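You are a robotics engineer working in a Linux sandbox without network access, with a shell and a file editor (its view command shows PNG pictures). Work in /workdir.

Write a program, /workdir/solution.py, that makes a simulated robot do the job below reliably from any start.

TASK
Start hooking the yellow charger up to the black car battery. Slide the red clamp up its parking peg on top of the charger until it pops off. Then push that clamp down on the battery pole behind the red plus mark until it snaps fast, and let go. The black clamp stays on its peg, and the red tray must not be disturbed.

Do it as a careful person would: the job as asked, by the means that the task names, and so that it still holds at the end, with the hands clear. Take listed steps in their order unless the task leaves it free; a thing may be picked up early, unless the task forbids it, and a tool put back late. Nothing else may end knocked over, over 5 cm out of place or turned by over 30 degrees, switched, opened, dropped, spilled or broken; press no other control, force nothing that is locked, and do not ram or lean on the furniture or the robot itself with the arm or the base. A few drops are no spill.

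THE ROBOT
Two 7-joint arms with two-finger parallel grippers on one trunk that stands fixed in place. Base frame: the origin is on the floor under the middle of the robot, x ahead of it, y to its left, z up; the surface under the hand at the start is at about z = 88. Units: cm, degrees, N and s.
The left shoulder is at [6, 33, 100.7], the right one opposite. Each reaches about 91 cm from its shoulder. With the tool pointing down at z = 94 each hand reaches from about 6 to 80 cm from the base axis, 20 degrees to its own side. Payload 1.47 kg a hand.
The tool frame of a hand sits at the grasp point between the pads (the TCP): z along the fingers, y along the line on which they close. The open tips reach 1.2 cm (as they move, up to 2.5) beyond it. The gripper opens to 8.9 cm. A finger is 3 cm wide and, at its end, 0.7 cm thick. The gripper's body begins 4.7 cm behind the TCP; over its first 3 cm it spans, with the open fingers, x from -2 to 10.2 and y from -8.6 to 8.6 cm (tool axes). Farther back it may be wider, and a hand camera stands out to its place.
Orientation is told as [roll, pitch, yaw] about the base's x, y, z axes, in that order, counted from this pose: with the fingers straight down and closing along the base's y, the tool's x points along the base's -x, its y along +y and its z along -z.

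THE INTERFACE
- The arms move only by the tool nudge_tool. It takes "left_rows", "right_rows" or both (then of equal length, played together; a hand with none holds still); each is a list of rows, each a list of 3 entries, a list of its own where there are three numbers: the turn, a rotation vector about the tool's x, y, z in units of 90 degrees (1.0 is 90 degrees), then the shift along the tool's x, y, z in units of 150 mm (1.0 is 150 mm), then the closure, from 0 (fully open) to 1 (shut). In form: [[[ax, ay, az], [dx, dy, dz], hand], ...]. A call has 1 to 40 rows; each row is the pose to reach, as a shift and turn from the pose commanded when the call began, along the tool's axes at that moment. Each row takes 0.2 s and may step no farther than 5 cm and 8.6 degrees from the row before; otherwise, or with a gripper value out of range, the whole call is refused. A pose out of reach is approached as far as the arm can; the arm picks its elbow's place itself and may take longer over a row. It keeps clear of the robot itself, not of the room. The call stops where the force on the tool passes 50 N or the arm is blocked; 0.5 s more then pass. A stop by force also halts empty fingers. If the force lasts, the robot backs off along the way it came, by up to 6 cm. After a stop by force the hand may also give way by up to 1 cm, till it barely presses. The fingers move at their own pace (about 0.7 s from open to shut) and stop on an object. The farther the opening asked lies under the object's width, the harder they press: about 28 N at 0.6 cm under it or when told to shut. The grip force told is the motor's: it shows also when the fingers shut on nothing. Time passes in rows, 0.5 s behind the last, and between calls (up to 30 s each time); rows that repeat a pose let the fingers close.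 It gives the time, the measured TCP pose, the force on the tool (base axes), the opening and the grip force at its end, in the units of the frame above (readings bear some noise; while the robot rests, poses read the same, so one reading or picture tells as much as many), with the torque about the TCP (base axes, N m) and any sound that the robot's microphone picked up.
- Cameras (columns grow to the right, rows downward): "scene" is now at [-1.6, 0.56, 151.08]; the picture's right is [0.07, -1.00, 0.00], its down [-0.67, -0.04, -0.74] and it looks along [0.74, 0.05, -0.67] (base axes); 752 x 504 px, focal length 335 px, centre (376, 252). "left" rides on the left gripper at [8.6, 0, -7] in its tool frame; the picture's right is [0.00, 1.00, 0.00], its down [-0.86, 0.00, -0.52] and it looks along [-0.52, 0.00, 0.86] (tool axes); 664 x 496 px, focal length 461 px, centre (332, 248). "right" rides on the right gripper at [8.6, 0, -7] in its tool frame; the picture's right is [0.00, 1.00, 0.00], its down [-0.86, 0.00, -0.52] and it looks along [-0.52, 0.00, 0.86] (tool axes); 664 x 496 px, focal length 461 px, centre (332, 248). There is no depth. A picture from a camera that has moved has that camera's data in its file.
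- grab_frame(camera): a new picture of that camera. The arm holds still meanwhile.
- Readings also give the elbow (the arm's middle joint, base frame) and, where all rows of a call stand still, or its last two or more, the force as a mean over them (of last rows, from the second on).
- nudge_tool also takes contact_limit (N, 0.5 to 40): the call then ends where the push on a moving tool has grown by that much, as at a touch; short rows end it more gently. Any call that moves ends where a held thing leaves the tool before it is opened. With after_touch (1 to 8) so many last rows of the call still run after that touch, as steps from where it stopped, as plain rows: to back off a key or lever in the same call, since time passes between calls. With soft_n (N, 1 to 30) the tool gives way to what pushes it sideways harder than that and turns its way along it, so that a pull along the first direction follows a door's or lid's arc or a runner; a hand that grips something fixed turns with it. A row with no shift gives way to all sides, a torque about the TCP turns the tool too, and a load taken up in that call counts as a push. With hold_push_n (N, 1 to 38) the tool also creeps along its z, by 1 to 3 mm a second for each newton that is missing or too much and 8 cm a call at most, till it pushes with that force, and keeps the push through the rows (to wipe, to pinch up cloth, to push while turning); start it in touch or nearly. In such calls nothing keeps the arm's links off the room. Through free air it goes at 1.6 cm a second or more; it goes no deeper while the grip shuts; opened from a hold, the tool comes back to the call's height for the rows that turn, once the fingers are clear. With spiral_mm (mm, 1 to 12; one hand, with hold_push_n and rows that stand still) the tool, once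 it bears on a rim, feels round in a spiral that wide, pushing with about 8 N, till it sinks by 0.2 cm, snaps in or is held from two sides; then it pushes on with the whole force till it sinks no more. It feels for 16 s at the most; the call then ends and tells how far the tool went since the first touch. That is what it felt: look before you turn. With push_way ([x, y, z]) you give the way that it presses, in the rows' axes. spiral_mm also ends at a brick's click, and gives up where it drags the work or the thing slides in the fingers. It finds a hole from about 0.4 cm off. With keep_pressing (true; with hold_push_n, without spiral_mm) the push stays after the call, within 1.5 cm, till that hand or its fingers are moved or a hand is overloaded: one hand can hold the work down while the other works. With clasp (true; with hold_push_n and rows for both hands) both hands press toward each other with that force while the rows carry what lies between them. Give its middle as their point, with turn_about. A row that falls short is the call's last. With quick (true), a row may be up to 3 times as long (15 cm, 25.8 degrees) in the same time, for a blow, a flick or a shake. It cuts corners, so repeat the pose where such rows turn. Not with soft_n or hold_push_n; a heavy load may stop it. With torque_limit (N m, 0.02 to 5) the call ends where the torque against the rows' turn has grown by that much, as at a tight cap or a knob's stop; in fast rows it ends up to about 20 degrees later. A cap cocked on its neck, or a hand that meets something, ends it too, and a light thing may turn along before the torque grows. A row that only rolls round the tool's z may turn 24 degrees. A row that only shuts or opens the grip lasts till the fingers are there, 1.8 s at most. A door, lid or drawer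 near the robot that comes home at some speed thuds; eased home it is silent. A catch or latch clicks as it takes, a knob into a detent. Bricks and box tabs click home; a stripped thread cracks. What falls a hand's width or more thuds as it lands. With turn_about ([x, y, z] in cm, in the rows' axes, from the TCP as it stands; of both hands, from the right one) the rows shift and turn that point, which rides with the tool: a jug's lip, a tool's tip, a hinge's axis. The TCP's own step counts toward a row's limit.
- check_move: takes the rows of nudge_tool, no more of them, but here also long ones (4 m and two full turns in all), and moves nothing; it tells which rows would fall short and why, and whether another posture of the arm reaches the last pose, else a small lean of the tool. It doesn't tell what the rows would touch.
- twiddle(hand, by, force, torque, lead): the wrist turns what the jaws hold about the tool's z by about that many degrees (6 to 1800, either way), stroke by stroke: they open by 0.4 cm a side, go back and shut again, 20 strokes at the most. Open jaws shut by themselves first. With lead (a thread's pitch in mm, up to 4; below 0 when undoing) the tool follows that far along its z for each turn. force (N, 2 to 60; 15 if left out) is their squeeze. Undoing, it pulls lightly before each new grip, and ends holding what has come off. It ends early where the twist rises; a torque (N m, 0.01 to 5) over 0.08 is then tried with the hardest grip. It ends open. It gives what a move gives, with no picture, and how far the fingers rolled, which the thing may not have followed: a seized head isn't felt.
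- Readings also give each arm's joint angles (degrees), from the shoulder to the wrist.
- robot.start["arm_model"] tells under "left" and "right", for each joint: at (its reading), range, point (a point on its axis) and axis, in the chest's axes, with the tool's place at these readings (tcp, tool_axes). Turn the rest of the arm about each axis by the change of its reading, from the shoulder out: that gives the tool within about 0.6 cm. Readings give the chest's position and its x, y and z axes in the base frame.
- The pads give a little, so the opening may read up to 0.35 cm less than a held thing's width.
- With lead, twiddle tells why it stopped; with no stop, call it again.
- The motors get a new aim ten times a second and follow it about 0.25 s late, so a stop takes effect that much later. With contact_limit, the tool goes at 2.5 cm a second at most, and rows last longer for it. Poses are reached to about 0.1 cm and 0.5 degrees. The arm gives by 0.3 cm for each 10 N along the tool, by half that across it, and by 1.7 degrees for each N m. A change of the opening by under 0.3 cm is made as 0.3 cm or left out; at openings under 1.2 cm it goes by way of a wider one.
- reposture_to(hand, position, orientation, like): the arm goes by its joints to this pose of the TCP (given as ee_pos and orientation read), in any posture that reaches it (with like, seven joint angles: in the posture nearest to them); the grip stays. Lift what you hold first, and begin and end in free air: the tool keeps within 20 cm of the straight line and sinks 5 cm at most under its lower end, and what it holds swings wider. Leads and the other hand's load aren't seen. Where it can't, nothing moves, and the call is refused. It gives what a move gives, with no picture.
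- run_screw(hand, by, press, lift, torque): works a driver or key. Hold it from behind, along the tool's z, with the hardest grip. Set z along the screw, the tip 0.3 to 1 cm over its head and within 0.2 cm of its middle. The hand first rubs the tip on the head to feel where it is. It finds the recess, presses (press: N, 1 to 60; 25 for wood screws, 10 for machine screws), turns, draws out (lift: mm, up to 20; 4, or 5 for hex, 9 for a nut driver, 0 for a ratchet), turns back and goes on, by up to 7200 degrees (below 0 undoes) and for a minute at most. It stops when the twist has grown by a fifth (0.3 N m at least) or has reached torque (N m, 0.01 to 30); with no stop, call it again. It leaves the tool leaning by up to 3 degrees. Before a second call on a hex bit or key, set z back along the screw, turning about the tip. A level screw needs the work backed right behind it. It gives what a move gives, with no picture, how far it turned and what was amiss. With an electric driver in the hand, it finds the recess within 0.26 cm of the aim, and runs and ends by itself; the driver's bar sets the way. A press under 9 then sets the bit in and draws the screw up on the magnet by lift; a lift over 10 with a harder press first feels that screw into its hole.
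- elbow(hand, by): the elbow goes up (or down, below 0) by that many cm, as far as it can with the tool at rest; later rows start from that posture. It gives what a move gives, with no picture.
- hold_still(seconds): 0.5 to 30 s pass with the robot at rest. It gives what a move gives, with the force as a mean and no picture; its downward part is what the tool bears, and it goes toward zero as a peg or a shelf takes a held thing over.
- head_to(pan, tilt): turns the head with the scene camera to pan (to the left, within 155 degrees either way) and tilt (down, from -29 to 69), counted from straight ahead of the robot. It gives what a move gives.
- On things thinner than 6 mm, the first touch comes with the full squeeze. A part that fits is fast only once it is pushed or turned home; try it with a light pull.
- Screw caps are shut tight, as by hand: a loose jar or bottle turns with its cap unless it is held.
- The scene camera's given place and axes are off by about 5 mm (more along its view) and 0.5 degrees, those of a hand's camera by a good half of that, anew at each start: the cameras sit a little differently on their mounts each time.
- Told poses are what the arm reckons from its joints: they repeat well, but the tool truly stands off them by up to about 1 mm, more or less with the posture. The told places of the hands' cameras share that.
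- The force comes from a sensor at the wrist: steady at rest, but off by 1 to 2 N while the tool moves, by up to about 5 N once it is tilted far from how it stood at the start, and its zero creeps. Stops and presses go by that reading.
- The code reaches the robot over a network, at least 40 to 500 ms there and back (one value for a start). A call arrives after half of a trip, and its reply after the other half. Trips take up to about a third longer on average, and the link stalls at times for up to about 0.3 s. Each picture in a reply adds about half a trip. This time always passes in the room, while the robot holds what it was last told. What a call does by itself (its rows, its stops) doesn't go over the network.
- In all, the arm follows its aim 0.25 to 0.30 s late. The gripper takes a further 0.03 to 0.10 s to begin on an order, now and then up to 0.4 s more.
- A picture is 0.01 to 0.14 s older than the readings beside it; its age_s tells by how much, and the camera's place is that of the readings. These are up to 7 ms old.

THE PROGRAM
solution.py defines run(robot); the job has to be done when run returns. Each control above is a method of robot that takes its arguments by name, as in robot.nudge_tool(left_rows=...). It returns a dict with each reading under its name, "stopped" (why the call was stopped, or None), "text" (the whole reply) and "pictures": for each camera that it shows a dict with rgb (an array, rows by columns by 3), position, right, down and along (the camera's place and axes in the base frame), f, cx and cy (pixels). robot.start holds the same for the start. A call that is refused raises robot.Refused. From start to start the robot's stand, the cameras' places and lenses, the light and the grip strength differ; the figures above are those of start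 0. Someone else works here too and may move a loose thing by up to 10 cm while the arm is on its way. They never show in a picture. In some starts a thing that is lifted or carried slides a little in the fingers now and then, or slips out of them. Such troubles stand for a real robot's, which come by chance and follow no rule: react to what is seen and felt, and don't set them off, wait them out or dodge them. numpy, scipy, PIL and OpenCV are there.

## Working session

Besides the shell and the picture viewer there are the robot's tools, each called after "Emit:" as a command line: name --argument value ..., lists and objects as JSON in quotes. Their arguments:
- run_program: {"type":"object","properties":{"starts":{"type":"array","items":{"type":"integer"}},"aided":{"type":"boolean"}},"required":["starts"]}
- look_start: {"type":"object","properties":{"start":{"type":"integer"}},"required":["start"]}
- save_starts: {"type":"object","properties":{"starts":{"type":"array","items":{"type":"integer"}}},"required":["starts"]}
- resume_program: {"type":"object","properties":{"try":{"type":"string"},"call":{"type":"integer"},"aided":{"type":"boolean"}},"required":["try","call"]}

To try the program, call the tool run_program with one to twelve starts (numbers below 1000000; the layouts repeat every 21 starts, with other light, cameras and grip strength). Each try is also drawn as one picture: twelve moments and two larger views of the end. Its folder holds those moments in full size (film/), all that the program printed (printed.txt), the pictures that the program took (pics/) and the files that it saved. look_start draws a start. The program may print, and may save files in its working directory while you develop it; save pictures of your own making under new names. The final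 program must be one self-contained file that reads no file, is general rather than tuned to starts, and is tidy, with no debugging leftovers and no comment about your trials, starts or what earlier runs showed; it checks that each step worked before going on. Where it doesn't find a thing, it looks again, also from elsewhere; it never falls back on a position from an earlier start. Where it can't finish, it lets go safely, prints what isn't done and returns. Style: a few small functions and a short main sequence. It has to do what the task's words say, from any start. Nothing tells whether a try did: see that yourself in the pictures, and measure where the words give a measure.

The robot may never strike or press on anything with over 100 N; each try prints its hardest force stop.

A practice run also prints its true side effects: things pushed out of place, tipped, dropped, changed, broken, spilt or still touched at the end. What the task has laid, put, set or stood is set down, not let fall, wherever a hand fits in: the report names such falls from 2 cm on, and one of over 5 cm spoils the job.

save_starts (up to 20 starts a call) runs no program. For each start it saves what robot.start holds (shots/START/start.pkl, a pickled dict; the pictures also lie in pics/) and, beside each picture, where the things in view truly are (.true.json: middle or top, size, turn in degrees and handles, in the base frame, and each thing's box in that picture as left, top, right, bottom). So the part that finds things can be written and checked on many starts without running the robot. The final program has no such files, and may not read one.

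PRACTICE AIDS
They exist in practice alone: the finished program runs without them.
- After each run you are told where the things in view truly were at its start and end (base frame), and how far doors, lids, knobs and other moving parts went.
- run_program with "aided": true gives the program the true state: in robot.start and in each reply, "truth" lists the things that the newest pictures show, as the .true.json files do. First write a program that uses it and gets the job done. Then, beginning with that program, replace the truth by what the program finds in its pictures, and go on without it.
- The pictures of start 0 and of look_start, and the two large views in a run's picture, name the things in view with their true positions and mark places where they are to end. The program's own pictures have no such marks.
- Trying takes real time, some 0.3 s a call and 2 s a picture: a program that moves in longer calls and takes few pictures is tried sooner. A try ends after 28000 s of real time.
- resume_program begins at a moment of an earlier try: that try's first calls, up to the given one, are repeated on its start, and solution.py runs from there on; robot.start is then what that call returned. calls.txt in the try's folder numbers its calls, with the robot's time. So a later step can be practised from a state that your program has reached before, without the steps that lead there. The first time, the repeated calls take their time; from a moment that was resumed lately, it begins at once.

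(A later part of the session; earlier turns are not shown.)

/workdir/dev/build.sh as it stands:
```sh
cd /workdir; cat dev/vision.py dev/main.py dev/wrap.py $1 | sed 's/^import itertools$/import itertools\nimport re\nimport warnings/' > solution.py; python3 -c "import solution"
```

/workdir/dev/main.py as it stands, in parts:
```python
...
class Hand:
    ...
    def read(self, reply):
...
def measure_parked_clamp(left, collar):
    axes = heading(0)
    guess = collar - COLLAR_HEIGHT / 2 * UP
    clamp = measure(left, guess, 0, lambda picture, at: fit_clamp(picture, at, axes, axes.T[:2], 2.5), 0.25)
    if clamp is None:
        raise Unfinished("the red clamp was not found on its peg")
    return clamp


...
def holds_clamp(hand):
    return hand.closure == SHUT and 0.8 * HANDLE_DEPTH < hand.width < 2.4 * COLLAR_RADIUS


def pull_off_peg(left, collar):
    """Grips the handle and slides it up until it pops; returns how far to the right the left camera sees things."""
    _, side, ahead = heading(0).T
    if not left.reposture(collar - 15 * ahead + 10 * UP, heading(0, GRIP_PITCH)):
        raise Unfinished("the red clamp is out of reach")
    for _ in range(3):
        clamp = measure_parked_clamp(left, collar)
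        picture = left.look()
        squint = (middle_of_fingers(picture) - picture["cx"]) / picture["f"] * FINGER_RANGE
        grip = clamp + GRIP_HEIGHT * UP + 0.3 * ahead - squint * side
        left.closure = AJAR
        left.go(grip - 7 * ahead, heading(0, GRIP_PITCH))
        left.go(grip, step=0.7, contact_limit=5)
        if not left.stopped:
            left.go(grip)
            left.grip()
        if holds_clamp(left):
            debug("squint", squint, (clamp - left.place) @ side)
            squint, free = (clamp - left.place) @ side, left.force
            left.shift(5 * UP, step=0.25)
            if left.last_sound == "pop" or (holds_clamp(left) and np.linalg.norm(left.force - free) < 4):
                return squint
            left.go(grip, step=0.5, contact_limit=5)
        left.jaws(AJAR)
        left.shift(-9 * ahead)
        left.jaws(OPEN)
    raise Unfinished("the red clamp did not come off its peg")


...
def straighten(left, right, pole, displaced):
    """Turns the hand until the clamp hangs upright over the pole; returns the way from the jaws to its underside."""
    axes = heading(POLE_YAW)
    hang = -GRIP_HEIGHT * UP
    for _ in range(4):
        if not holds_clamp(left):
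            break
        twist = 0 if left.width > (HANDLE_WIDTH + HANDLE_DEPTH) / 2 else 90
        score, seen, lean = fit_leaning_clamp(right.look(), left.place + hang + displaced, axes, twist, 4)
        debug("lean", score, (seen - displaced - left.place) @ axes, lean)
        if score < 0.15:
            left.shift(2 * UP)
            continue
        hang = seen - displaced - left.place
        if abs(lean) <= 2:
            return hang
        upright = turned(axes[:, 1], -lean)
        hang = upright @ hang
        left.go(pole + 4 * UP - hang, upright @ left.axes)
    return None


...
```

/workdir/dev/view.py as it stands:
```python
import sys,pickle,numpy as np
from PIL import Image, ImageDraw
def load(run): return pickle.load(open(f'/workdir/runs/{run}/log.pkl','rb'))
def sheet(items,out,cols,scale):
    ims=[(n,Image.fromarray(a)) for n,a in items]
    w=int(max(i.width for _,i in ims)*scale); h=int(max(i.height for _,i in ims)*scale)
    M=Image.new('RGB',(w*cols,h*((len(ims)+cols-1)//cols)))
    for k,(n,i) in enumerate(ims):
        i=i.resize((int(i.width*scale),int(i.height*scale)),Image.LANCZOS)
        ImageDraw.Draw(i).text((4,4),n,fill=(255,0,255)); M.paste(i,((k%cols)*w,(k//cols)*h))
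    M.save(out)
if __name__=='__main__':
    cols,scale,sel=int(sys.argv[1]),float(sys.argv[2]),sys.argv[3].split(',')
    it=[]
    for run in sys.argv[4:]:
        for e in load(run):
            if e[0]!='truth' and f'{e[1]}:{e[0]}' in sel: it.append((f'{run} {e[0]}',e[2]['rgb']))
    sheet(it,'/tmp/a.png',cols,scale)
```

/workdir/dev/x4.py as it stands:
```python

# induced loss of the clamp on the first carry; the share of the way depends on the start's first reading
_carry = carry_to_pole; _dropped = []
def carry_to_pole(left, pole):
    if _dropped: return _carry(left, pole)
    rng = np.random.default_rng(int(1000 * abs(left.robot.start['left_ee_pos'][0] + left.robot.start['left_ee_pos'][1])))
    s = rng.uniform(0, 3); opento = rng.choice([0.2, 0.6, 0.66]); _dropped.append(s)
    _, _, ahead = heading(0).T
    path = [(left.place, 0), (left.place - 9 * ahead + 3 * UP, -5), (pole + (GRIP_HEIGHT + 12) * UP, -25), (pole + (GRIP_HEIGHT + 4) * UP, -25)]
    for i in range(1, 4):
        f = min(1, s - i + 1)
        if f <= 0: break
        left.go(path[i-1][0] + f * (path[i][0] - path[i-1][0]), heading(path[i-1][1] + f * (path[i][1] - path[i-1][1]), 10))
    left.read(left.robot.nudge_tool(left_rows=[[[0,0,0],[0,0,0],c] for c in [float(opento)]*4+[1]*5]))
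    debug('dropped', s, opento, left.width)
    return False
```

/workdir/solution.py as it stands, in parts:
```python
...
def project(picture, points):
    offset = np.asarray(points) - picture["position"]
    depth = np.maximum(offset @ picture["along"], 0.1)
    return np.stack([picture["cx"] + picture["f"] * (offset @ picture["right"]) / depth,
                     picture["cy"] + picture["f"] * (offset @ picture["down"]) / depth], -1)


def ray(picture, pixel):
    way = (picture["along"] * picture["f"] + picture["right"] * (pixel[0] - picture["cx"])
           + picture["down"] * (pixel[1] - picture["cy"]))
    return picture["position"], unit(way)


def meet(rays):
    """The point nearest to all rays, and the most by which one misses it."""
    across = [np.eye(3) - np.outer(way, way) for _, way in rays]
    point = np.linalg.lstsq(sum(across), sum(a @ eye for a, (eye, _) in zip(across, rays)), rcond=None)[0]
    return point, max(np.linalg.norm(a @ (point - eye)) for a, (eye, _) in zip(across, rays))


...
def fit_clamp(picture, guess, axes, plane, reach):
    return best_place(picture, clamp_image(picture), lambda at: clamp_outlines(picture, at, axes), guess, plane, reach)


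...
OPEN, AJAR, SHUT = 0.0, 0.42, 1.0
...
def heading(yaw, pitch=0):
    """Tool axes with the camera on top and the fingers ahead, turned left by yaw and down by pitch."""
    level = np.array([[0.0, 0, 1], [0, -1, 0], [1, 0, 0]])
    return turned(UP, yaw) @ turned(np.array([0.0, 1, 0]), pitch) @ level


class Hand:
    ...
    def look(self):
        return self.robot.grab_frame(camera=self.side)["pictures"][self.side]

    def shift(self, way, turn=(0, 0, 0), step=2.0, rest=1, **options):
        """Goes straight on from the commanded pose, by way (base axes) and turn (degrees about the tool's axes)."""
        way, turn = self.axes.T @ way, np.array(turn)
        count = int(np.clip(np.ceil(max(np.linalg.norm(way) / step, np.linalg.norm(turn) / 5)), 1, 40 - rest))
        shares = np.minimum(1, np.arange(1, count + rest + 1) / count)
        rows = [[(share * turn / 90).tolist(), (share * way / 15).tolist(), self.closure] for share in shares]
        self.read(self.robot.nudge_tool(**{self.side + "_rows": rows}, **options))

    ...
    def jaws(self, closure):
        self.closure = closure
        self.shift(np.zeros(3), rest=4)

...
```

Emit:
run_program --starts '[2,4,6,7,8,9,10,11]' --aided true

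```text
start 2: the program ran to its end; ended at 200 s after 87 calls; force stops 0; side effects: none; picture: runs/035_start2/film.png
truly, at the start (base frame, cm): battery plus pole middle [68.6, -16.0, 106.5], turned -90.0 degrees; minus clamp middle [79.6, 9.0, 113.3], turned -90.0 degrees; parts tray middle [42.6, 37.0, 89.5], turned -86.0 degrees
truly, at the end (base frame, cm): plus clamp peg middle [79.6, 17.0, 108.0], turned -90.0 degrees; battery plus pole middle [68.6, -16.0, 106.5], turned -90.0 degrees; minus clamp middle [79.6, 9.0, 113.3], turned -90.0 degrees; parts tray middle [42.6, 37.0, 89.5], turned -86.0 degrees; plus lead middle [67.9, -13.3, 109.7]; plus clamp middle [68.6, -16.0, 111.8], turned -116.0 degrees; minus lead middle [82.1, -3.1, 112.9]; load test key middle [67.7, 11.0, 94.2], slid to -0.0 (shut 0.0, open 0.4); charger mode switch middle [68.0, 29.0, 97.5], turned to 0.0 degrees (shut 0.0, open 120.0); spray can middle [80.9, -37.3, 157.7], turned -86.0 degrees; spray can middle [80.9, -45.5, 157.7], turned -93.0 degrees; spray can middle [80.4, -28.4, 157.7], turned -90.0 degrees
truly, parts that move: charger mode switch turns from 0 (shut) to 120 (open) degrees: 0 at the start, 0 to 0 on the way, 0 at the end; load test key slides from 0 (shut) to 4 (open) mm: -0 at the start, -0 to -0 on the way, -0 at the end; ignition key slides from 0 (shut) to 4 (open) mm: -0 at the start, -0 to -0 on the way, -0 at the end; spark chamber hood turns from 0 (shut) to 88 (open) degrees: -0 at the start, -0 to -0 on the way, -0 at the end; chamber air valve turns from 0 (shut) to 90 (open) degrees: -0 at the start, -0 to -0 on the way, -0 at the end
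The red clamp is fast on the plus pole.

start 4: the program ran to its end; ended at 150 s after 77 calls; force stops 0; side effects: none; picture: runs/035_start4/film.png
truly, at the start (base frame, cm): battery plus pole middle [73.6, -16.0, 106.5], turned -90.0 degrees; minus clamp middle [84.6, 9.0, 113.3], turned -90.0 degrees; parts tray middle [47.6, 37.0, 89.5], turned -86.0 degrees
truly, at the end (base frame, cm): plus clamp peg middle [84.6, 17.0, 108.0], turned -90.0 degrees; battery plus pole middle [73.6, -16.0, 106.5], turned -90.0 degrees; minus clamp middle [84.6, 9.0, 113.3], turned -90.0 degrees; parts tray middle [47.6, 37.0, 89.5], turned -86.0 degrees; plus lead middle [72.8, -13.5, 109.5]; plus clamp middle [73.6, -16.0, 111.8], turned -115.0 degrees; minus lead middle [87.1, -3.1, 112.9]; load test key middle [72.7, 11.0, 94.2], slid to -0.0 (shut 0.0, open 0.4); charger mode switch middle [73.0, 29.0, 97.5], turned to 0.0 degrees (shut 0.0, open 120.0); spray can middle [85.9, -37.3, 157.7], turned -86.0 degrees; spray can middle [85.9, -45.5, 157.7], turned -93.0 degrees; spray can middle [85.4, -28.4, 157.7], turned -90.0 degrees
truly, parts that move: charger mode switch turns from 0 (shut) to 120 (open) degrees: 0 at the start, 0 to 0 on the way, 0 at the end; load test key slides from 0 (shut) to 4 (open) mm: -0 at the start, -0 to -0 on the way, -0 at the end; ignition key slides from 0 (shut) to 4 (open) mm: -0 at the start, -0 to -0 on the way, -0 at the end; chamber air valve turns from 0 (shut) to 90 (open) degrees: -0 at the start, -0 to -0 on the way, -0 at the end; spark chamber hood turns from 0 (shut) to 88 (open) degrees: -0 at the start, -0 to -0 on the way, -0 at the end
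The red clamp is fast on the plus pole.

start 6: the program ran to its end; ended at 113 s after 56 calls; force stops 0; side effects: none; picture: runs/035_start6/film.png
truly, at the start (base frame, cm): plus clamp peg middle [79.6, 12.0, 108.0], turned -90.0 degrees; battery plus pole middle [68.6, -21.0, 106.5], turned -90.0 degrees; minus clamp middle [79.6, 4.0, 113.3], turned -90.0 degrees; parts tray middle [42.6, 32.0, 89.5], turned -86.0 degrees
truly, at the end (base frame, cm): plus clamp peg middle [79.6, 12.0, 108.0], turned -90.0 degrees; battery plus pole middle [68.6, -21.0, 106.5], turned -90.0 degrees; minus clamp middle [79.6, 4.0, 113.3], turned -90.0 degrees; parts tray middle [42.6, 32.0, 89.5], turned -86.0 degrees; plus clamp middle [78.6, 19.4, 111.4], turned -81.0 degrees; charger mode switch middle [68.0, 24.0, 97.5], turned to 0.0 degrees (shut 0.0, open 120.0); plus lead middle [75.4, 0.4, 112.2]; load test key middle [67.7, 6.0, 94.2], slid to -0.0 (shut 0.0, open 0.4); minus lead middle [82.1, -8.1, 112.9]; ignition key middle [60.1, 53.0, 94.8], slid to -0.0 (shut 0.0, open 0.4); spark plug box middle [77.4, 17.5, 151.5], turned -91.0 degrees; spark plug box middle [77.6, 22.6, 151.5], turned -90.0 degrees; spark plug box middle [83.6, 22.5, 151.5], turned -93.0 degrees; spark plug box middle [83.5, 17.5, 151.5], turned -93.0 degrees; spark plug box middle [83.8, 27.4, 151.5], turned -87.0 degrees; spark chamber hood middle [70.0, 63.0, 114.2], turned to -0.0 degrees (shut 0.0, open 88.0)
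truly, parts that move: charger mode switch turns from 0 (shut) to 120 (open) degrees: 0 at the start, 0 to 0 on the way, 0 at the end; load test key slides from 0 (shut) to 4 (open) mm: -0 at the start, -0 to -0 on the way, -0 at the end; ignition key slides from 0 (shut) to 4 (open) mm: -0 at the start, -0 to -0 on the way, -0 at the end; chamber air valve turns from 0 (shut) to 90 (open) degrees: -0 at the start, -0 to -0 on the way, -0 at the end; spark chamber hood turns from 0 (shut) to 88 (open) degrees: -0 at the start, -0 to -0 on the way, -0 at the end
Not done: the red clamp was not found on its peg

start 7: the program ran to its end; ended at 178 s after 83 calls; force stops 0; side effects: none; picture: runs/035_start7/film.png
truly, at the start (base frame, cm): battery plus pole middle [73.6, -16.0, 106.5], turned -90.0 degrees; minus clamp middle [84.6, 9.0, 113.3], turned -90.0 degrees; parts tray middle [47.6, 37.0, 89.5], turned -86.0 degrees
truly, at the end (base frame, cm): plus clamp peg middle [84.6, 17.0, 108.0], turned -90.0 degrees; battery plus pole middle [73.6, -16.0, 106.5], turned -90.0 degrees; minus clamp middle [84.6, 9.0, 113.3], turned -90.0 degrees; parts tray middle [47.6, 37.0, 89.5], turned -86.0 degrees; plus lead middle [72.9, -13.7, 109.2]; plus clamp middle [73.6, -16.0, 111.8], turned -113.0 degrees; minus lead middle [87.1, -3.1, 112.9]; charger mode switch middle [73.0, 29.0, 97.5], turned to 0.0 degrees (shut 0.0, open 120.0)
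truly, parts that move: charger mode switch turns from 0 (shut) to 120 (open) degrees: 0 at the start, 0 to 0 on the way, 0 at the end; load test key slides from 0 (shut) to 4 (open) mm: -0 at the start, -0 to -0 on the way, -0 at the end; ignition key slides from 0 (shut) to 4 (open) mm: -0 at the start, -0 to -0 on the way, -0 at the end; chamber air valve turns from 0 (shut) to 90 (open) degrees: -0 at the start, -0 to -0 on the way, -0 at the end; spark chamber hood turns from 0 (shut) to 88 (open) degrees: -0 at the start, -0 to -0 on the way, -0 at the end
The red clamp is fast on the plus pole.

start 8: the program ran to its end; ended at 250 s after 98 calls; force stops 0; side effects: none; picture: runs/035_start8/film.png
truly, at the start (base frame, cm): battery plus pole middle [68.6, -16.0, 106.5], turned -90.0 degrees; minus clamp middle [79.6, 9.0, 113.3], turned -90.0 degrees; parts tray middle [42.6, 37.0, 89.5], turned -86.0 degrees
truly, at the end (base frame, cm): plus clamp peg middle [79.6, 17.0, 108.0], turned -90.0 degrees; battery plus pole middle [68.6, -16.0, 106.5], turned -90.0 degrees; minus clamp middle [79.6, 9.0, 113.3], turned -90.0 degrees; parts tray middle [42.6, 37.0, 89.5], turned -86.0 degrees; plus lead middle [67.8, -13.5, 109.7]; plus clamp middle [68.6, -16.0, 111.8], turned -114.0 degrees; minus lead middle [82.1, -3.1, 112.9]; load test key middle [67.7, 11.0, 94.2], slid to -0.0 (shut 0.0, open 0.4); charger mode switch middle [68.0, 29.0, 97.5], turned to 0.0 degrees (shut 0.0, open 120.0); spray can middle [80.9, -37.3, 157.7], turned -86.0 degrees; spray can middle [80.9, -45.6, 157.7], turned -93.0 degrees; spray can middle [80.3, -28.4, 157.7], turned -90.0 degrees; spark plug box middle [77.4, 22.5, 151.5],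 turned -91.0 degrees
truly, parts that move: charger mode switch turns from 0 (shut) to 120 (open) degrees: 0 at the start, 0 to 0 on the way, 0 at the end; load test key slides from 0 (shut) to 4 (open) mm: -0 at the start, -0 to -0 on the way, -0 at the end; ignition key slides from 0 (shut) to 4 (open) mm: -0 at the start, -0 to -0 on the way, -0 at the end; chamber air valve turns from 0 (shut) to 90 (open) degrees: -0 at the start, -0 to -0 on the way, -0 at the end; spark chamber hood turns from 0 (shut) to 88 (open) degrees: -0 at the start, -0 to -0 on the way, -0 at the end
The red clamp is fast on the plus pole.

start 9: the program ran to its end; ended at 274 s after 122 calls; force stops 0; side effects: none; picture: runs/035_start9/film.png
truly, at the start (base frame, cm): plus clamp peg middle [79.6, 12.0, 108.0], turned -90.0 degrees; battery plus pole middle [68.6, -21.0, 106.5], turned -90.0 degrees; minus clamp middle [79.6, 4.0, 113.3], turned -90.0 degrees; parts tray middle [42.6, 32.0, 89.5], turned -86.0 degrees
truly, at the end (base frame, cm): plus clamp peg middle [79.6, 12.0, 108.0], turned -90.0 degrees; battery plus pole middle [68.6, -21.0, 106.5], turned -90.0 degrees; minus clamp middle [79.6, 4.0, 113.3], turned -90.0 degrees; parts tray middle [42.6, 32.0, 89.5], turned -86.0 degrees; plus lead middle [67.9, -18.7, 109.2]; plus clamp middle [68.6, -21.0, 111.8], turned -114.0 degrees; minus lead middle [82.1, -8.1, 112.9]; charger mode switch middle [68.0, 24.0, 97.5], turned to 0.0 degrees (shut 0.0, open 120.0)
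truly, parts that move: charger mode switch turns from 0 (shut) to 120 (open) degrees: 0 at the start, 0 to 0 on the way, 0 at the end; load test key slides from 0 (shut) to 4 (open) mm: -0 at the start, -0 to -0 on the way, -0 at the end; ignition key slides from 0 (shut) to 4 (open) mm: -0 at the start, -0 to -0 on the way, -0 at the end; chamber air valve turns from 0 (shut) to 90 (open) degrees: -0 at the start, -0 to -0 on the way, -0 at the end; spark chamber hood turns from 0 (shut) to 88 (open) degrees: -0 at the start, -0 to -0 on the way, -0 at the end
The red clamp is fast on the plus pole.

start 10: the program ran to its end; ended at 194 s after 86 calls; force stops 0; side effects: none; picture: runs/035_start10/film.png
truly, at the start (base frame, cm): plus clamp peg middle [84.6, 17.0, 108.0], turned -90.0 degrees; battery plus pole middle [73.6, -16.0, 106.5], turned -90.0 degrees; minus clamp middle [84.6, 9.0, 113.3], turned -90.0 degrees; parts tray middle [47.6, 37.0, 89.5], turned -86.0 degrees
truly, at the end (base frame, cm): plus clamp peg middle [84.6, 17.0, 108.0], turned -90.0 degrees; battery plus pole middle [73.6, -16.0, 106.5], turned -90.0 degrees; minus clamp middle [84.6, 9.0, 113.3], turned -90.0 degrees; parts tray middle [47.6, 37.0, 89.5], turned -86.0 degrees; plus lead middle [72.9, -13.6, 109.3]; plus clamp middle [73.6, -16.0, 111.8], turned -114.0 degrees; minus lead middle [87.1, -3.1, 112.9]; charger mode switch middle [73.0, 29.0, 97.5], turned to 0.0 degrees (shut 0.0, open 120.0)
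truly, parts that move: charger mode switch turns from 0 (shut) to 120 (open) degrees: 0 at the start, 0 to 0 on the way, 0 at the end; load test key slides from 0 (shut) to 4 (open) mm: -0 at the start, -0 to -0 on the way, -0 at the end; ignition key slides from 0 (shut) to 4 (open) mm: -0 at the start, -0 to -0 on the way, -0 at the end; chamber air valve turns from 0 (shut) to 90 (open) degrees: -0 at the start, -0 to -0 on the way, -0 at the end; spark chamber hood turns from 0 (shut) to 88 (open) degrees: -0 at the start, -0 to -0 on the way, -0 at the end
The red clamp is fast on the plus pole.

start 11: the program ran to its end; ended at 166 s after 67 calls; force stops 0; side effects: booster plus lead is still touched; picture: runs/035_start11/film.png
truly, at the start (base frame, cm): plus clamp peg middle [79.6, 17.0, 108.0], turned -90.0 degrees; battery plus pole middle [68.6, -16.0, 106.5], turned -90.0 degrees; minus clamp middle [79.6, 9.0, 113.3], turned -90.0 degrees; parts tray middle [42.6, 37.0, 89.5], turned -86.0 degrees
truly, at the end (base frame, cm): plus clamp peg middle [79.6, 17.0, 108.0], turned -90.0 degrees; battery plus pole middle [68.6, -16.0, 106.5], turned -90.0 degrees; minus clamp middle [79.6, 9.0, 113.3], turned -90.0 degrees; parts tray middle [42.6, 37.0, 89.5], turned -86.0 degrees; plus lead middle [61.0, 7.9, 117.0]; charger mode switch middle [68.0, 29.0, 97.5], turned to 0.0 degrees (shut 0.0, open 120.0); minus lead middle [82.1, -3.1, 112.9]
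truly, parts that move: charger mode switch turns from 0 (shut) to 120 (open) degrees: 0 at the start, 0 to 0 on the way, 0 at the end; load test key slides from 0 (shut) to 4 (open) mm: -0 at the start, -0 to -0 on the way, -0 at the end; ignition key slides from 0 (shut) to 4 (open) mm: -0 at the start, -0 to -0 on the way, -0 at the end; chamber air valve turns from 0 (shut) to 90 (open) degrees: -0 at the start, -0 to -0 on the way, -0 at the end; spark chamber hood turns from 0 (shut) to 88 (open) degrees: -0 at the start, -0 to -0 on the way, -0 at the end
Not done: the red clamp or the plus mark was not found
```

```bash
cd /workdir && for s in 6 11 8 9; do echo == $s; grep -E 'dropped|set_aside|# ' runs/035_start$s/log.txt | cut -c1-130; done; python3 dev/view.py 4 0.6 left:set_aside,left:measure 035_start6 035_start11
```

```text
== 6
# squint -0.2 -0.24
# collar [ 80.45  12.39 109.26] mark [ 65.5  -24.06 105.08] pole [ 69.1  -21.13 107.08] squint -0.24 displaced [-0.4   0.19  0.2 ]
# dropped 0.71 0.66 0.0
26 set_aside l 52.2 [74.08, 11.98, 124.28] F [-1.9, -1.7, -2.1] w 0.0 [-3.3, 9.9, 0.1] T [0.11, -0.26, 0.21] q [34, 23, -4, 74, 99
27 set_aside l 54.8 [71.48, 19.45, 124.16] F [-1.6, -1.7, -2.4] w 0.0 [0.1, 10.0, -0.3] T [0.13, -0.25, 0.16] q [35, 11, -9, 95, 8
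28 set_aside l 59.9 [82.44, 19.39, 124.36] F [-2.2, -2.2, -2.3] w 0.0 [-0.0, 10.0, -0.4] T [0.15, -0.25, 0.22] q [50, 37, -50, 76,
29 set_aside l 65.3 [82.32, 19.43, 116.64] F [-2.5, -1.7, 0.4] w 0.0 [-0.0, 10.2, -0.5] T [0.09, -0.13, 0.18] q [32, 32, -17, 83, 
30 set_aside l 66.5 [82.48, 19.39, 117.44] F [-2.0, -1.6, -2.0] w 0.0 [-0.0, 10.0, -0.5] T [0.09, -0.26, 0.2] q [33, 33, -20, 82, 
31 set_aside l 68.9 [82.47, 19.37, 117.49] F [-2.0, -1.8, -0.9] w 8.88 [-0.0, 9.9, -0.5] T [0.08, -0.19, 0.22] q [33, 33, -20, 82,
32 set_aside l 78.0 [62.43, 19.41, 117.5] F [-2.1, -1.7, -1.1] w 8.88 [-0.0, 9.9, -0.5] T [0.08, -0.23, 0.22] q [38, -2, -7, 128, 
== 11
# squint -0.12 -0.12
# collar [ 79.58  17.17 109.54] mark [ 64.76 -18.89 105.67] pole [ 68.76 -16.12 107.26] squint -0.12 displaced [-0.38  0.18  0.14]
# dropped 0.73 0.2 0.58
26 set_aside l 57.1 [73.47, 17.04, 124.49] F [-0.4, 1.4, -0.7] w 0.61 [-3.6, 9.7, 0.1] T [-0.07, 0.15, -0.2] q [39, 15, -14, 89, 8
27 set_aside l 59.6 [70.59, 24.21, 124.59] F [-0.5, 0.8, -1.1] w 0.61 [0.0, 9.9, 0.3] T [-0.05, 0.13, -0.15] q [34, 5, -13, 104, 6
28 set_aside l 63.7 [81.63, 24.22, 124.48] F [-0.7, 0.7, -1.0] w 0.61 [-0.0, 9.9, -0.1] T [-0.06, 0.12, -0.16] q [47, 32, -47, 77,
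29 set_aside l 67.2 [81.55, 24.14, 120.61] F [-0.6, 1.1, 1.0] w 0.61 [-0.0, 10.1, -0.2] T [-0.08, 0.19, -0.19] q [40, 32, -34, 73,
30 set_aside l 68.5 [81.58, 24.12, 121.31] F [-0.5, 1.1, -0.7] w 0.61 [0.1, 10.1, -0.1] T [-0.09, 0.15, -0.2] q [39, 31, -33, 75, 
31 set_aside l 71.0 [81.62, 24.16, 121.34] F [-0.4, 1.3, -0.6] w 8.9 [0.2, 10.1, 0.1] T [-0.1, 0.13, -0.2] q [39, 31, -33, 75, 93,
32 set_aside l 80.2 [61.6, 24.25, 121.32] F [-0.2, 1.3, -0.7] w 8.9 [0.2, 10.0, 0.1] T [-0.09, 0.12, -0.2] q [126, 27, -118, 113, 
34 set_aside l 83.2 [61.66, 24.18, 124.56] F [-0.5, 1.1, -0.8] w 8.9 [0.2, 10.0, 0.1] T [-0.08, 0.11, -0.17] q [132, 21, -121, 108
35 set_aside l 85.9 [70.58, 24.12, 124.55] F [-0.5, 1.0, -0.6] w 8.9 [-0.3, 10.1, 0.1] T [-0.09, 0.14, -0.17] q [80, 16, -71, 91, 
36 set_aside l 90.0 [81.55, 24.26, 124.55] F [-0.9, 1.0, -0.5] w 8.9 [-0.2, 10.2, 0.2] T [-0.08, 0.15, -0.16] q [6, 35, 19, 47, 11
37 set_aside l 95.4 [81.51, 24.04, 116.96] F [-0.6, 0.9, 1.7] w 8.9 [-0.2, 10.2, -0.1] T [-0.17, 0.22, -0.18] q [43, 35, -42, 72, 
38 set_aside l 96.7 [81.55, 24.18, 117.73] F [-0.5, 1.1, 0.1] w 8.9 [-0.1, 10.2, 0.1] T [-0.13, 0.13, -0.18] q [41, 34, -39, 71, 1
39 set_aside l 98.6 [81.55, 24.14, 117.74] F [-0.6, 1.0, 0.2] w 8.9 [-0.2, 10.2, 0.1] T [-0.12, 0.15, -0.17] q [41, 34, -39, 71, 1
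40 set_aside l 107.8 [61.57, 24.14, 117.69] F [-0.3, 1.0, -0.4] w 8.9 [-0.2, 10.1, 0.2] T [-0.06, 0.12, -0.15] q [122, 31, -115, 1
42 set_aside l 110.3 [61.57, 24.09, 124.47] F [-0.3, 0.7, -0.3] w 8.9 [-0.2, 10.1, 0.2] T [-0.06, 0.19, -0.13] q [133, 21, -122, 1
43 set_aside l 113.0 [70.57, 24.21, 124.6] F [-0.3, 1.1, -0.5] w 8.9 [-0.1, 10.1, -0.2] T [-0.07, 0.15, -0.17] q [79, 15, -70, 90,
44 set_aside l 117.3 [81.61, 24.2, 124.57] F [-0.5, 1.0, -0.4] w 8.9 [-0.0, 10.0, -0.1] T [-0.07, 0.14, -0.16] q [6, 36, 19, 47, 1
45 set_aside l 122.8 [81.54, 24.18, 116.69] F [-0.3, 1.4, 1.7] w 8.9 [0.1, 10.1, -0.3] T [-0.16, 0.22, -0.2] q [43, 35, -43, 72, 1
46 set_aside l 124.1 [81.55, 24.16, 117.5] F [-0.5, 1.2, 0.7] w 8.9 [-0.0, 10.1, -0.1] T [-0.12, 0.17, -0.17] q [41, 34, -40, 71, 
47 set_aside l 126.0 [81.55, 24.14, 117.51] F [-0.5, 1.2, 0.7] w 8.9 [-0.0, 10.1, -0.1] T [-0.13, 0.18, -0.18] q [41, 34, -40, 71,
48 set_aside l 135.3 [61.55, 24.16, 117.45] F [-0.3, 1.3, -0.4] w 8.9 [0.1, 10.0, -0.0] T [-0.07, 0.14, -0.18] q [121, 32, -115, 1
== 8
# squint 0.02 0.03
# collar [ 80.23  17.05 109.41] mark [ 64.76 -18.98 105.71] pole [ 68.52 -15.98 107.72] squint 0.03 displaced [ 0.05 -0.03 -0.24]
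# dropped 1.61 0.6 0.0
27 set_aside l 59.6 [69.48, -3.2, 124.51] F [-2.6, 1.0, -0.4] w 0.0 [-17.5, 10.0, -0.3] T [0.01, -0.03, -0.03] q [40, 27, 3, 65, 1
28 set_aside l 66.1 [71.06, 24.1, 124.4] F [-1.9, 0.2, -0.4] w 0.0 [0.2, 10.1, 0.1] T [0.05, 0.05, -0.12] q [32, 6, -11, 103, 69, 
29 set_aside l 70.5 [82.25, 24.05, 124.43] F [-2.6, 0.4, -0.6] w 0.0 [0.2, 10.1, 0.1] T [0.06, -0.01, -0.14] q [46, 34, -47, 76, 7
30 set_aside l 76.0 [82.23, 24.19, 116.27] F [-1.9, 0.6, 2.3] w 0.0 [0.3, 10.3, -0.1] T [-0.05, 0.12, -0.07] q [47, 39, -49, 73, 1
31 set_aside l 77.3 [82.27, 24.13, 117.04] F [-2.1, -0.1, 0.5] w 0.0 [0.2, 10.2, -0.1] T [-0.01, 0.03, -0.02] q [46, 38, -47, 73, 
32 set_aside l 79.8 [82.28, 24.14, 117.06] F [-2.1, 0.2, 0.8] w 8.88 [0.3, 10.1, -0.0] T [-0.01, 0.04, -0.02] q [46, 38, -47, 73, 
33 set_aside l 89.2 [62.27, 24.11, 117.03] F [-2.3, 0.4, 0.3] w 8.88 [0.4, 10.1, 0.1] T [0.04, 0.07, -0.06] q [117, 33, -112, 118,
35 set_aside l 92.6 [62.27, 23.98, 124.44] F [-1.8, 0.4, -0.4] w 8.88 [0.4, 9.9, 0.2] T [0.04, 0.03, -0.07] q [128, 22, -118, 108,
36 set_aside l 95.3 [71.23, 24.08, 124.49] F [-1.9, 0.3, -0.2] w 8.88 [0.1, 9.9, -0.1] T [0.04, 0.04, -0.05] q [76, 17, -67, 89, 1
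37 set_aside l 99.5 [82.18, 24.03, 124.29] F [-2.2, 0.5, -0.3] w 8.88 [0.1, 9.8, -0.1] T [0.04, 0.01, -0.09] q [6, 38, 22, 44, 117
38 set_aside l 104.8 [82.16, 24.05, 116.69] F [-2.4, 0.1, 2.2] w 8.88 [-0.0, 10.0, -0.4] T [-0.08, 0.08, -0.05] q [43, 36, -42, 71
39 set_aside l 106.1 [82.17, 24.06, 117.49] F [-2.2, 0.6, 0.4] w 8.88 [-0.0, 9.9, -0.2] T [-0.02, 0.0, -0.09] q [41, 35, -39, 70, 
40 set_aside l 108.1 [82.17, 24.04, 117.49] F [-2.3, 0.7, 0.4] w 8.88 [-0.0, 9.9, -0.2] T [-0.02, 0.0, -0.1] q [41, 35, -39, 70, 1
41 set_aside l 117.4 [62.18, 24.08, 117.52] F [-2.0, 0.8, 0.0] w 8.88 [0.1, 9.9, -0.1] T [0.02, 0.04, -0.12] q [119, 31, -113, 118
43 set_aside l 119.9 [62.29, 24.06, 124.36] F [-1.9, 0.1, -0.6] w 8.88 [0.1, 9.9, -0.1] T [0.05, 0.0, -0.03] q [129, 21, -119, 107
44 set_aside l 122.7 [71.2, 24.03, 124.41] F [-1.6, 0.7, -0.4] w 8.88 [-0.0, 9.9, -0.1] T [0.04, 0.02, -0.11] q [76, 17, -68, 89, 
45 set_aside l 127.1 [82.23, 24.07, 124.36] F [-2.4, 0.7, -0.3] w 8.88 [-0.4, 9.9, 0.0] T [0.03, 0.01, -0.11] q [7, 38, 17, 41, 12
46 set_aside l 132.5 [82.12, 24.0, 116.64] F [-1.6, 0.7, 2.1] w 8.88 [-0.3, 9.7, -0.4] T [-0.09, 0.06, -0.06] q [41, 35, -40, 70, 
47 set_aside l 133.8 [82.16, 24.02, 117.35] F [-2.2, 0.8, 0.3] w 8.88 [-0.3, 10.3, 0.1] T [-0.02, -0.01, -0.12] q [37, 34, -34, 68
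48 set_aside l 135.8 [82.17, 24.03, 117.37] F [-2.2, 0.9, 0.4] w 8.88 [-0.3, 10.3, 0.1] T [-0.02, 0.0, -0.12] q [37, 34, -34, 68, 
49 set_aside l 145.0 [62.12, 24.0, 117.34] F [-2.2, 0.7, 0.5] w 8.88 [-0.3, 10.3, 0.1] T [-0.02, 0.0, -0.07] q [120, 30, -113, 118
# squint 0.02 0.09
# collar [ 79.6   20.75 107.26] mark [ 64.76 -18.97 105.73] pole [ 68.57 -15.92 107.66] squint 0.09 displaced [ 0.02 -0.01 -0.2 ]
# lean 0.3 [-5.19 -0.    0.27] 6.5
# lean 0.31 [-5.39  0.   -0.23] 1.5
# touch [ 0.38  0.06 -0.02]
# stands 0.4 [0.26 0.   0.04]
== 9
# squint 0.04 0.01
# collar [ 79.48  12.24 109.66] mark [ 64.79 -23.83 105.69] pole [ 68.51 -20.95 107.28] squint 0.01 displaced [-0.13  0.06  0.52]
# dropped 1.69 0.2 0.0
27 set_aside l 54.5 [69.25, -10.52, 122.91] F [0.2, 0.6, 0.8] w 0.0 [-18.8, 9.7, 0.1] T [0.04, 0.07, -0.09] q [40, 49, 25, 29, 102
28 set_aside l 60.4 [70.42, 19.2, 124.57] F [0.0, -0.1, -0.9] w 0.0 [-0.2, 10.1, 0.0] T [0.06, 0.0, -0.07] q [26, 9, 1, 96, 81, -2
29 set_aside l 64.5 [81.48, 19.31, 124.7] F [-0.2, 0.1, -0.8] w 0.0 [-0.1, 10.0, -0.1] T [0.07, 0.0, -0.1] q [11, 47, 32, 28, 109,
30 set_aside l 69.7 [81.43, 19.33, 116.81] F [0.0, 0.0, 1.6] w 0.0 [-0.0, 10.4, -0.3] T [0.0, 0.12, -0.04] q [15, 31, 9, 79, 65, -
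31 set_aside l 70.8 [81.44, 19.31, 117.61] F [-0.4, -0.1, 0.5] w 0.0 [-0.0, 10.2, -0.2] T [0.01, 0.03, -0.02] q [17, 31, 7, 77, 69
32 set_aside l 73.2 [81.43, 19.32, 117.6] F [-0.1, 0.0, 0.7] w 8.89 [-0.0, 10.3, -0.2] T [0.01, 0.07, -0.01] q [17, 31, 7, 77, 69,
33 set_aside l 82.2 [61.47, 19.33, 117.58] F [0.1, -0.1, 0.8] w 8.89 [-0.0, 10.2, -0.2] T [0.01, 0.09, 0.01] q [11, -4, 19, 129, 5
# squint 0.04 0.0
# collar [ 73.6   17.45 107.19] mark [ 64.75 -23.81 105.73] pole [ 68.47 -20.93 107.37] squint 0.0 displaced [-0.05  0.03  0.4 ]
# lean 0.25 [-6.11  0.    1.39] 40.0
# lean 0.22 [-3.84 -0.   -2.1 ] -26.5
# lean 0.23 [-6.19  0.    1.18] 38.5
# lean 0.25 [-3.75  0.   -2.05] -25.5
71 set_aside l 156.1 [68.7, -21.04, 124.62] F [0.1, 0.6, -0.9] w 2.96 [-25.1, 8.5, 0.2] T [0.07, 0.03, -0.01] q [75, 57, -67, 57, 
72 set_aside l 163.8 [70.42, 19.19, 124.53] F [0.1, -0.5, -0.7] w 2.96 [0.2, 9.9, -0.0] T [0.08, 0.07, 0.02] q [90, 19, -77, 108, 
73 set_aside l 167.9 [81.42, 19.29, 124.66] F [-0.1, -0.3, -1.1] w 2.96 [0.3, 9.9, -0.0] T [0.09, 0.01, -0.02] q [51, 34, -49, 80,
74 set_aside l 176.1 [81.44, 19.2, 111.33] F [0.3, 0.3, 0.8] w 2.96 [0.2, 9.9, -0.2] T [0.0, 0.05, -0.06] q [28, 33, -14, 93, 35, 
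75 set_aside l 178.6 [81.44, 19.2, 111.32] F [0.2, 0.1, 0.9] w 8.89 [0.2, 9.9, -0.2] T [0.0, 0.11, -0.02] q [28, 33, -13, 93, 35, 
76 set_aside l 187.6 [61.44, 19.24, 111.36] F [-0.2, 0.1, 0.8] w 8.89 [0.1, 9.9, -0.2] T [0.0, 0.08, -0.01] q [37, 2, -7, 137, 42,
# squint 0.04 0.08
# collar [ 81.02  19.31 107.67] mark [ 64.81 -23.82 105.68] pole [ 68.51 -20.88 107.34] squint 0.08 displaced [-0.13  0.06  0.46]
# lean 0.33 [-4.56 -0.   -0.21] 0.75
# touch [0.2  0.05 0.01]
# stands 0.39 [0.34 0.   0.  ]
```

View /tmp/a.png

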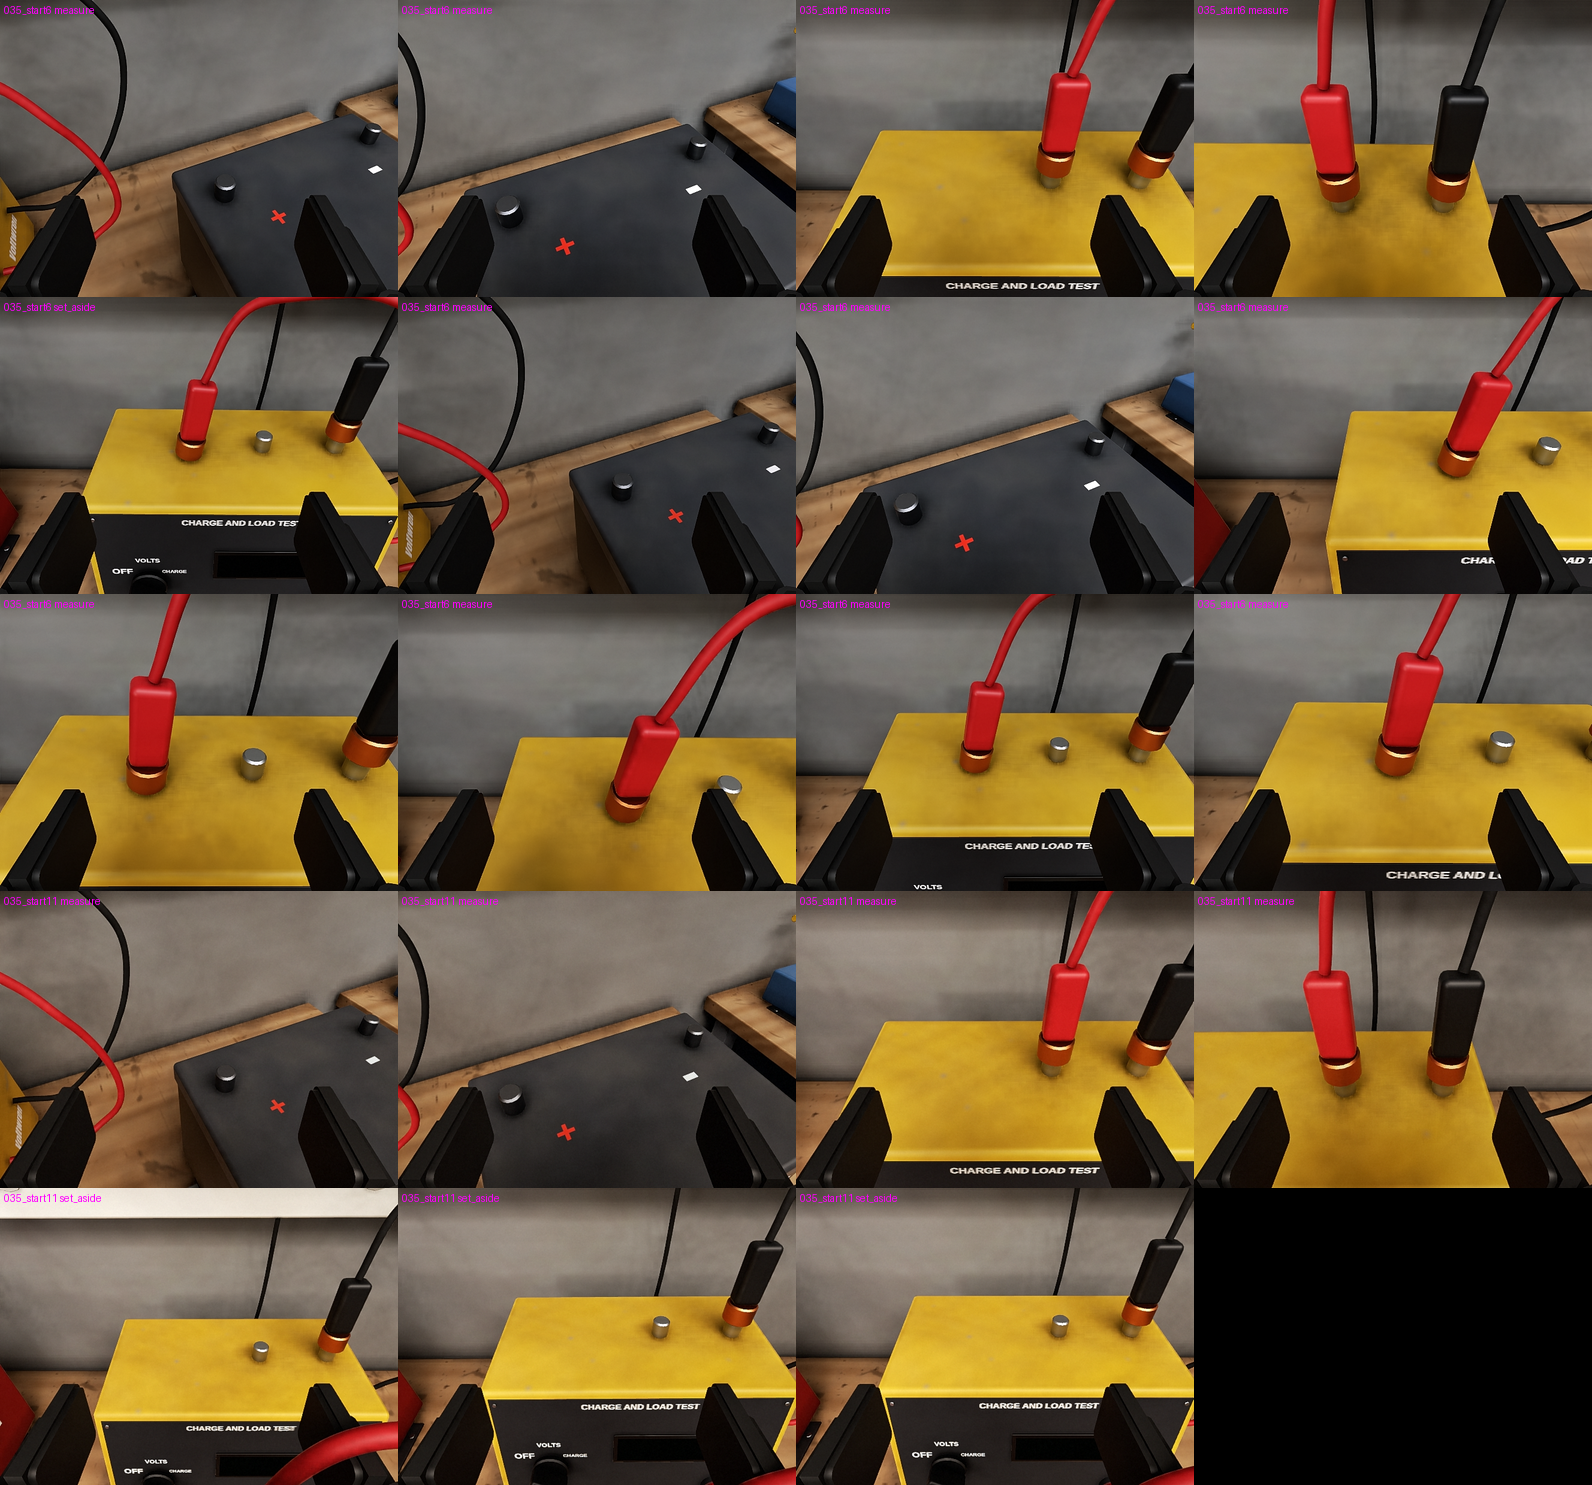

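```bash
cd /workdir && python3 - <<'E'
import sys; sys.path.insert(0,'.')
import numpy as np, pickle
from solution import *
L=pickle.load(open('runs/035_start6/log.pkl','rb'))
P=[e[2] for e in L if e[0]=='measure']
axes=heading(0)
g=np.array([78.9,20,107.])
for p in P[2:4]: print(fit_clamp(p,np.array([80,12.3,108.3]),axes,axes.T[:2],2.5))
for p in P[6:]: print(fit_clamp(p,g,axes,axes.T[:2],2.5))
place=g
for _ in range(3):
    place, miss = meet([ray(p, project(p, fit_clamp(p,place,axes,axes.T[:2],2.5)[1])) for p in P[6:8]]); print(place,miss)
# scores where there is no clamp
for p in P[6:]: print('none',fit_clamp(p,np.array([79.6,12,109.]),axes,axes.T[:2],2.5)[0], fit_clamp(p,np.array([79.6,4,109.]),axes,axes.T[:2],2.5)[0])
E
grep -n . runs/035_start11/calls.txt | sed -n '26,36p'; grep -n . runs/035_start8/calls.txt | sed -n '26,36p'
cat > dev/x3.py <<'E'

def hook_up(left, right):
    left.closure = SHUT
    up, side, ahead = heading(0).T
    left.jaws(OPEN)
    left.shift(2.5 * side, step=0.5)
    left.shift(-20 * ahead, step=0.6, contact_limit=6)
    left.look(); right.look()
E
sh dev/build.sh dev/x3.py
```

```text
(np.float32(0.47722802), array([ 80.  ,  12.32, 108.98]))
(np.float32(0.4762098), array([ 80.  ,  12.28, 109.  ]))
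(np.float32(0.190934), array([ 78.9 ,  20.28, 107.1 ]))
(np.float32(0.15882412), array([ 78.9,  20.2, 107.1]))
(np.float32(0.16799586), array([ 78.9 ,  20.28, 107.14]))
(np.float32(0.2002799), array([ 78.9 ,  20.26, 107.12]))
(np.float32(0.17990334), array([ 78.9 ,  20.24, 107.1 ]))
[ 79.03  20.24 106.96] 0.008149769482414193
[ 79.    20.25 107.  ] 0.040672850165716055
[ 79.01  20.25 106.98] 0.03592431810404115
none 5.8396443e-09 6.0410112e-09
none 0.001019071 0.17448013
none 0.0038467501 5.235543e-09
none 6.242378e-09 0.19770977
none 5.8396443e-09 0.07272764
26:26 57.1 s nudge_tool
27:27 59.6 s nudge_tool
28:28 63.7 s nudge_tool
29:29 67.2 s nudge_tool
30:30 68.5 s nudge_tool
31:31 71.0 s nudge_tool
32:32 80.2 s nudge_tool
33:33 80.6 s grab_frame
34:34 83.2 s nudge_tool
35:35 85.9 s nudge_tool
36:36 90.0 s nudge_tool
26:26 58.2 s nudge_tool
27:27 59.6 s nudge_tool
28:28 66.1 s nudge_tool
29:29 70.5 s nudge_tool
30:30 76.0 s nudge_tool
31:31 77.3 s nudge_tool
32:32 79.8 s nudge_tool
33:33 89.2 s nudge_tool
34:34 89.5 s grab_frame
35:35 92.6 s nudge_tool
36:36 95.3 s nudge_tool
```

Emit:
resume_program --try "035_start11" --call 30

```text
start 11: the program ran to its end; ended at 84 s after 5 calls; force stops 0; side effects: booster plus lead is still touched; picture: runs/036_start11/film.png
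truly, at the start (base frame, cm): plus clamp peg middle [79.6, 17.0, 108.0], turned -90.0 degrees; battery plus pole middle [68.6, -16.0, 106.5], turned -90.0 degrees; minus clamp middle [79.6, 9.0, 113.3], turned -90.0 degrees; parts tray middle [42.6, 37.0, 89.5], turned -86.0 degrees
truly, at the end (base frame, cm): plus clamp peg middle [79.6, 17.0, 108.0], turned -90.0 degrees; battery plus pole middle [68.6, -16.0, 106.5], turned -90.0 degrees; minus clamp middle [79.6, 9.0, 113.3], turned -90.0 degrees; parts tray middle [42.6, 37.0, 89.5], turned -86.0 degrees; plus clamp middle [60.6, 19.3, 112.5], turned -53.0 degrees; plus lead middle [67.6, 3.9, 112.8]; charger mode switch middle [68.0, 29.0, 97.5], turned to 0.0 degrees (shut 0.0, open 120.0); load test key middle [67.7, 11.0, 94.2], slid to -0.0 (shut 0.0, open 0.4); minus lead middle [82.1, -3.1, 112.9]; ignition key middle [60.1, 58.0, 94.8], slid to -0.0 (shut 0.0, open 0.4)
truly, parts that move: charger mode switch turns from 0 (shut) to 120 (open) degrees: 0 at the start, 0 to 0 on the way, 0 at the end; load test key slides from 0 (shut) to 4 (open) mm: -0 at the start, -0 to -0 on the way, -0 at the end; ignition key slides from 0 (shut) to 4 (open) mm: -0 at the start, -0 to -0 on the way, -0 at the end
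The red clamp is fast on the plus pole.
```

Emit:
resume_program --try "035_start8" --call 31

```text
start 8: the program ran to its end; ended at 92 s after 5 calls; force stops 0; side effects: none; picture: runs/037_start8/film.png
truly, at the start (base frame, cm): battery plus pole middle [68.6, -16.0, 106.5], turned -90.0 degrees; minus clamp middle [79.6, 9.0, 113.3], turned -90.0 degrees; parts tray middle [42.6, 37.0, 89.5], turned -86.0 degrees
truly, at the end (base frame, cm): plus clamp peg middle [79.6, 17.0, 108.0], turned -90.0 degrees; battery plus pole middle [68.6, -16.0, 106.5], turned -90.0 degrees; minus clamp middle [79.6, 9.0, 113.3], turned -90.0 degrees; parts tray middle [42.6, 37.0, 89.5], turned -86.0 degrees; plus clamp middle [77.4, 20.6, 111.0], turned -94.0 degrees; charger mode switch middle [68.0, 29.0, 97.5], turned to 0.0 degrees (shut 0.0, open 120.0); plus lead middle [78.3, 3.9, 111.7]; load test key middle [67.7, 11.0, 94.2], slid to -0.0 (shut 0.0, open 0.4); minus lead middle [82.2, -3.1, 112.9]; spark plug box middle [77.4, 22.5, 151.5], turned -91.0 degrees; spark plug box middle [77.6, 27.6, 151.5], turned -90.0 degrees; spark plug box middle [83.5, 22.5, 151.5], turned -93.0 degrees; spark plug box middle [83.6, 27.5, 151.5], turned -93.0 degrees; spark plug box middle [83.8, 32.4, 151.5], turned -87.0 degrees; ignition key middle [60.1, 58.0, 94.8], slid to -0.0 (shut 0.0, open 0.4); spark plug box middle [77.7, 42.6, 151.5], turned -91.0 degrees
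truly, parts that move: charger mode switch turns from 0 (shut) to 120 (open) degrees: 0 at the start, 0 to 0 on the way, 0 at the end; load test key slides from 0 (shut) to 4 (open) mm: -0 at the start, -0 to -0 on the way, -0 at the end; ignition key slides from 0 (shut) to 4 (open) mm: -0 at the start, -0 to -0 on the way, -0 at the end
The red clamp is fast on the plus pole.
```

```bash
cd /workdir && python3 - <<'E'
s=open('dev/main.py').read()
def rep(a,b):
    global s
    assert s.count(a)==1,(s.count(a),a)
    s=s.replace(a,b)
rep('''        if not holds_clamp(left):
            left.shift(0.8 * up)
        left.jaws(OPEN)
''','''        if holds_clamp(left):
            left.jaws(OPEN)
        else:
            left.shift(0.8 * up)
            left.jaws(OPEN)
            left.shift(2.5 * side, step=0.5)  # brings the lead out from behind the right pad
''')
rep("axes.T[:2], 2.5), 0.25)","axes.T[:2], 2.5), 0.12)")
rep('the red clamp was not found on its peg','the red clamp was not found from close up')
open('dev/main.py','w').write(s)
E
sh dev/build.sh dev/x4.py
```

```text
(no output)
```

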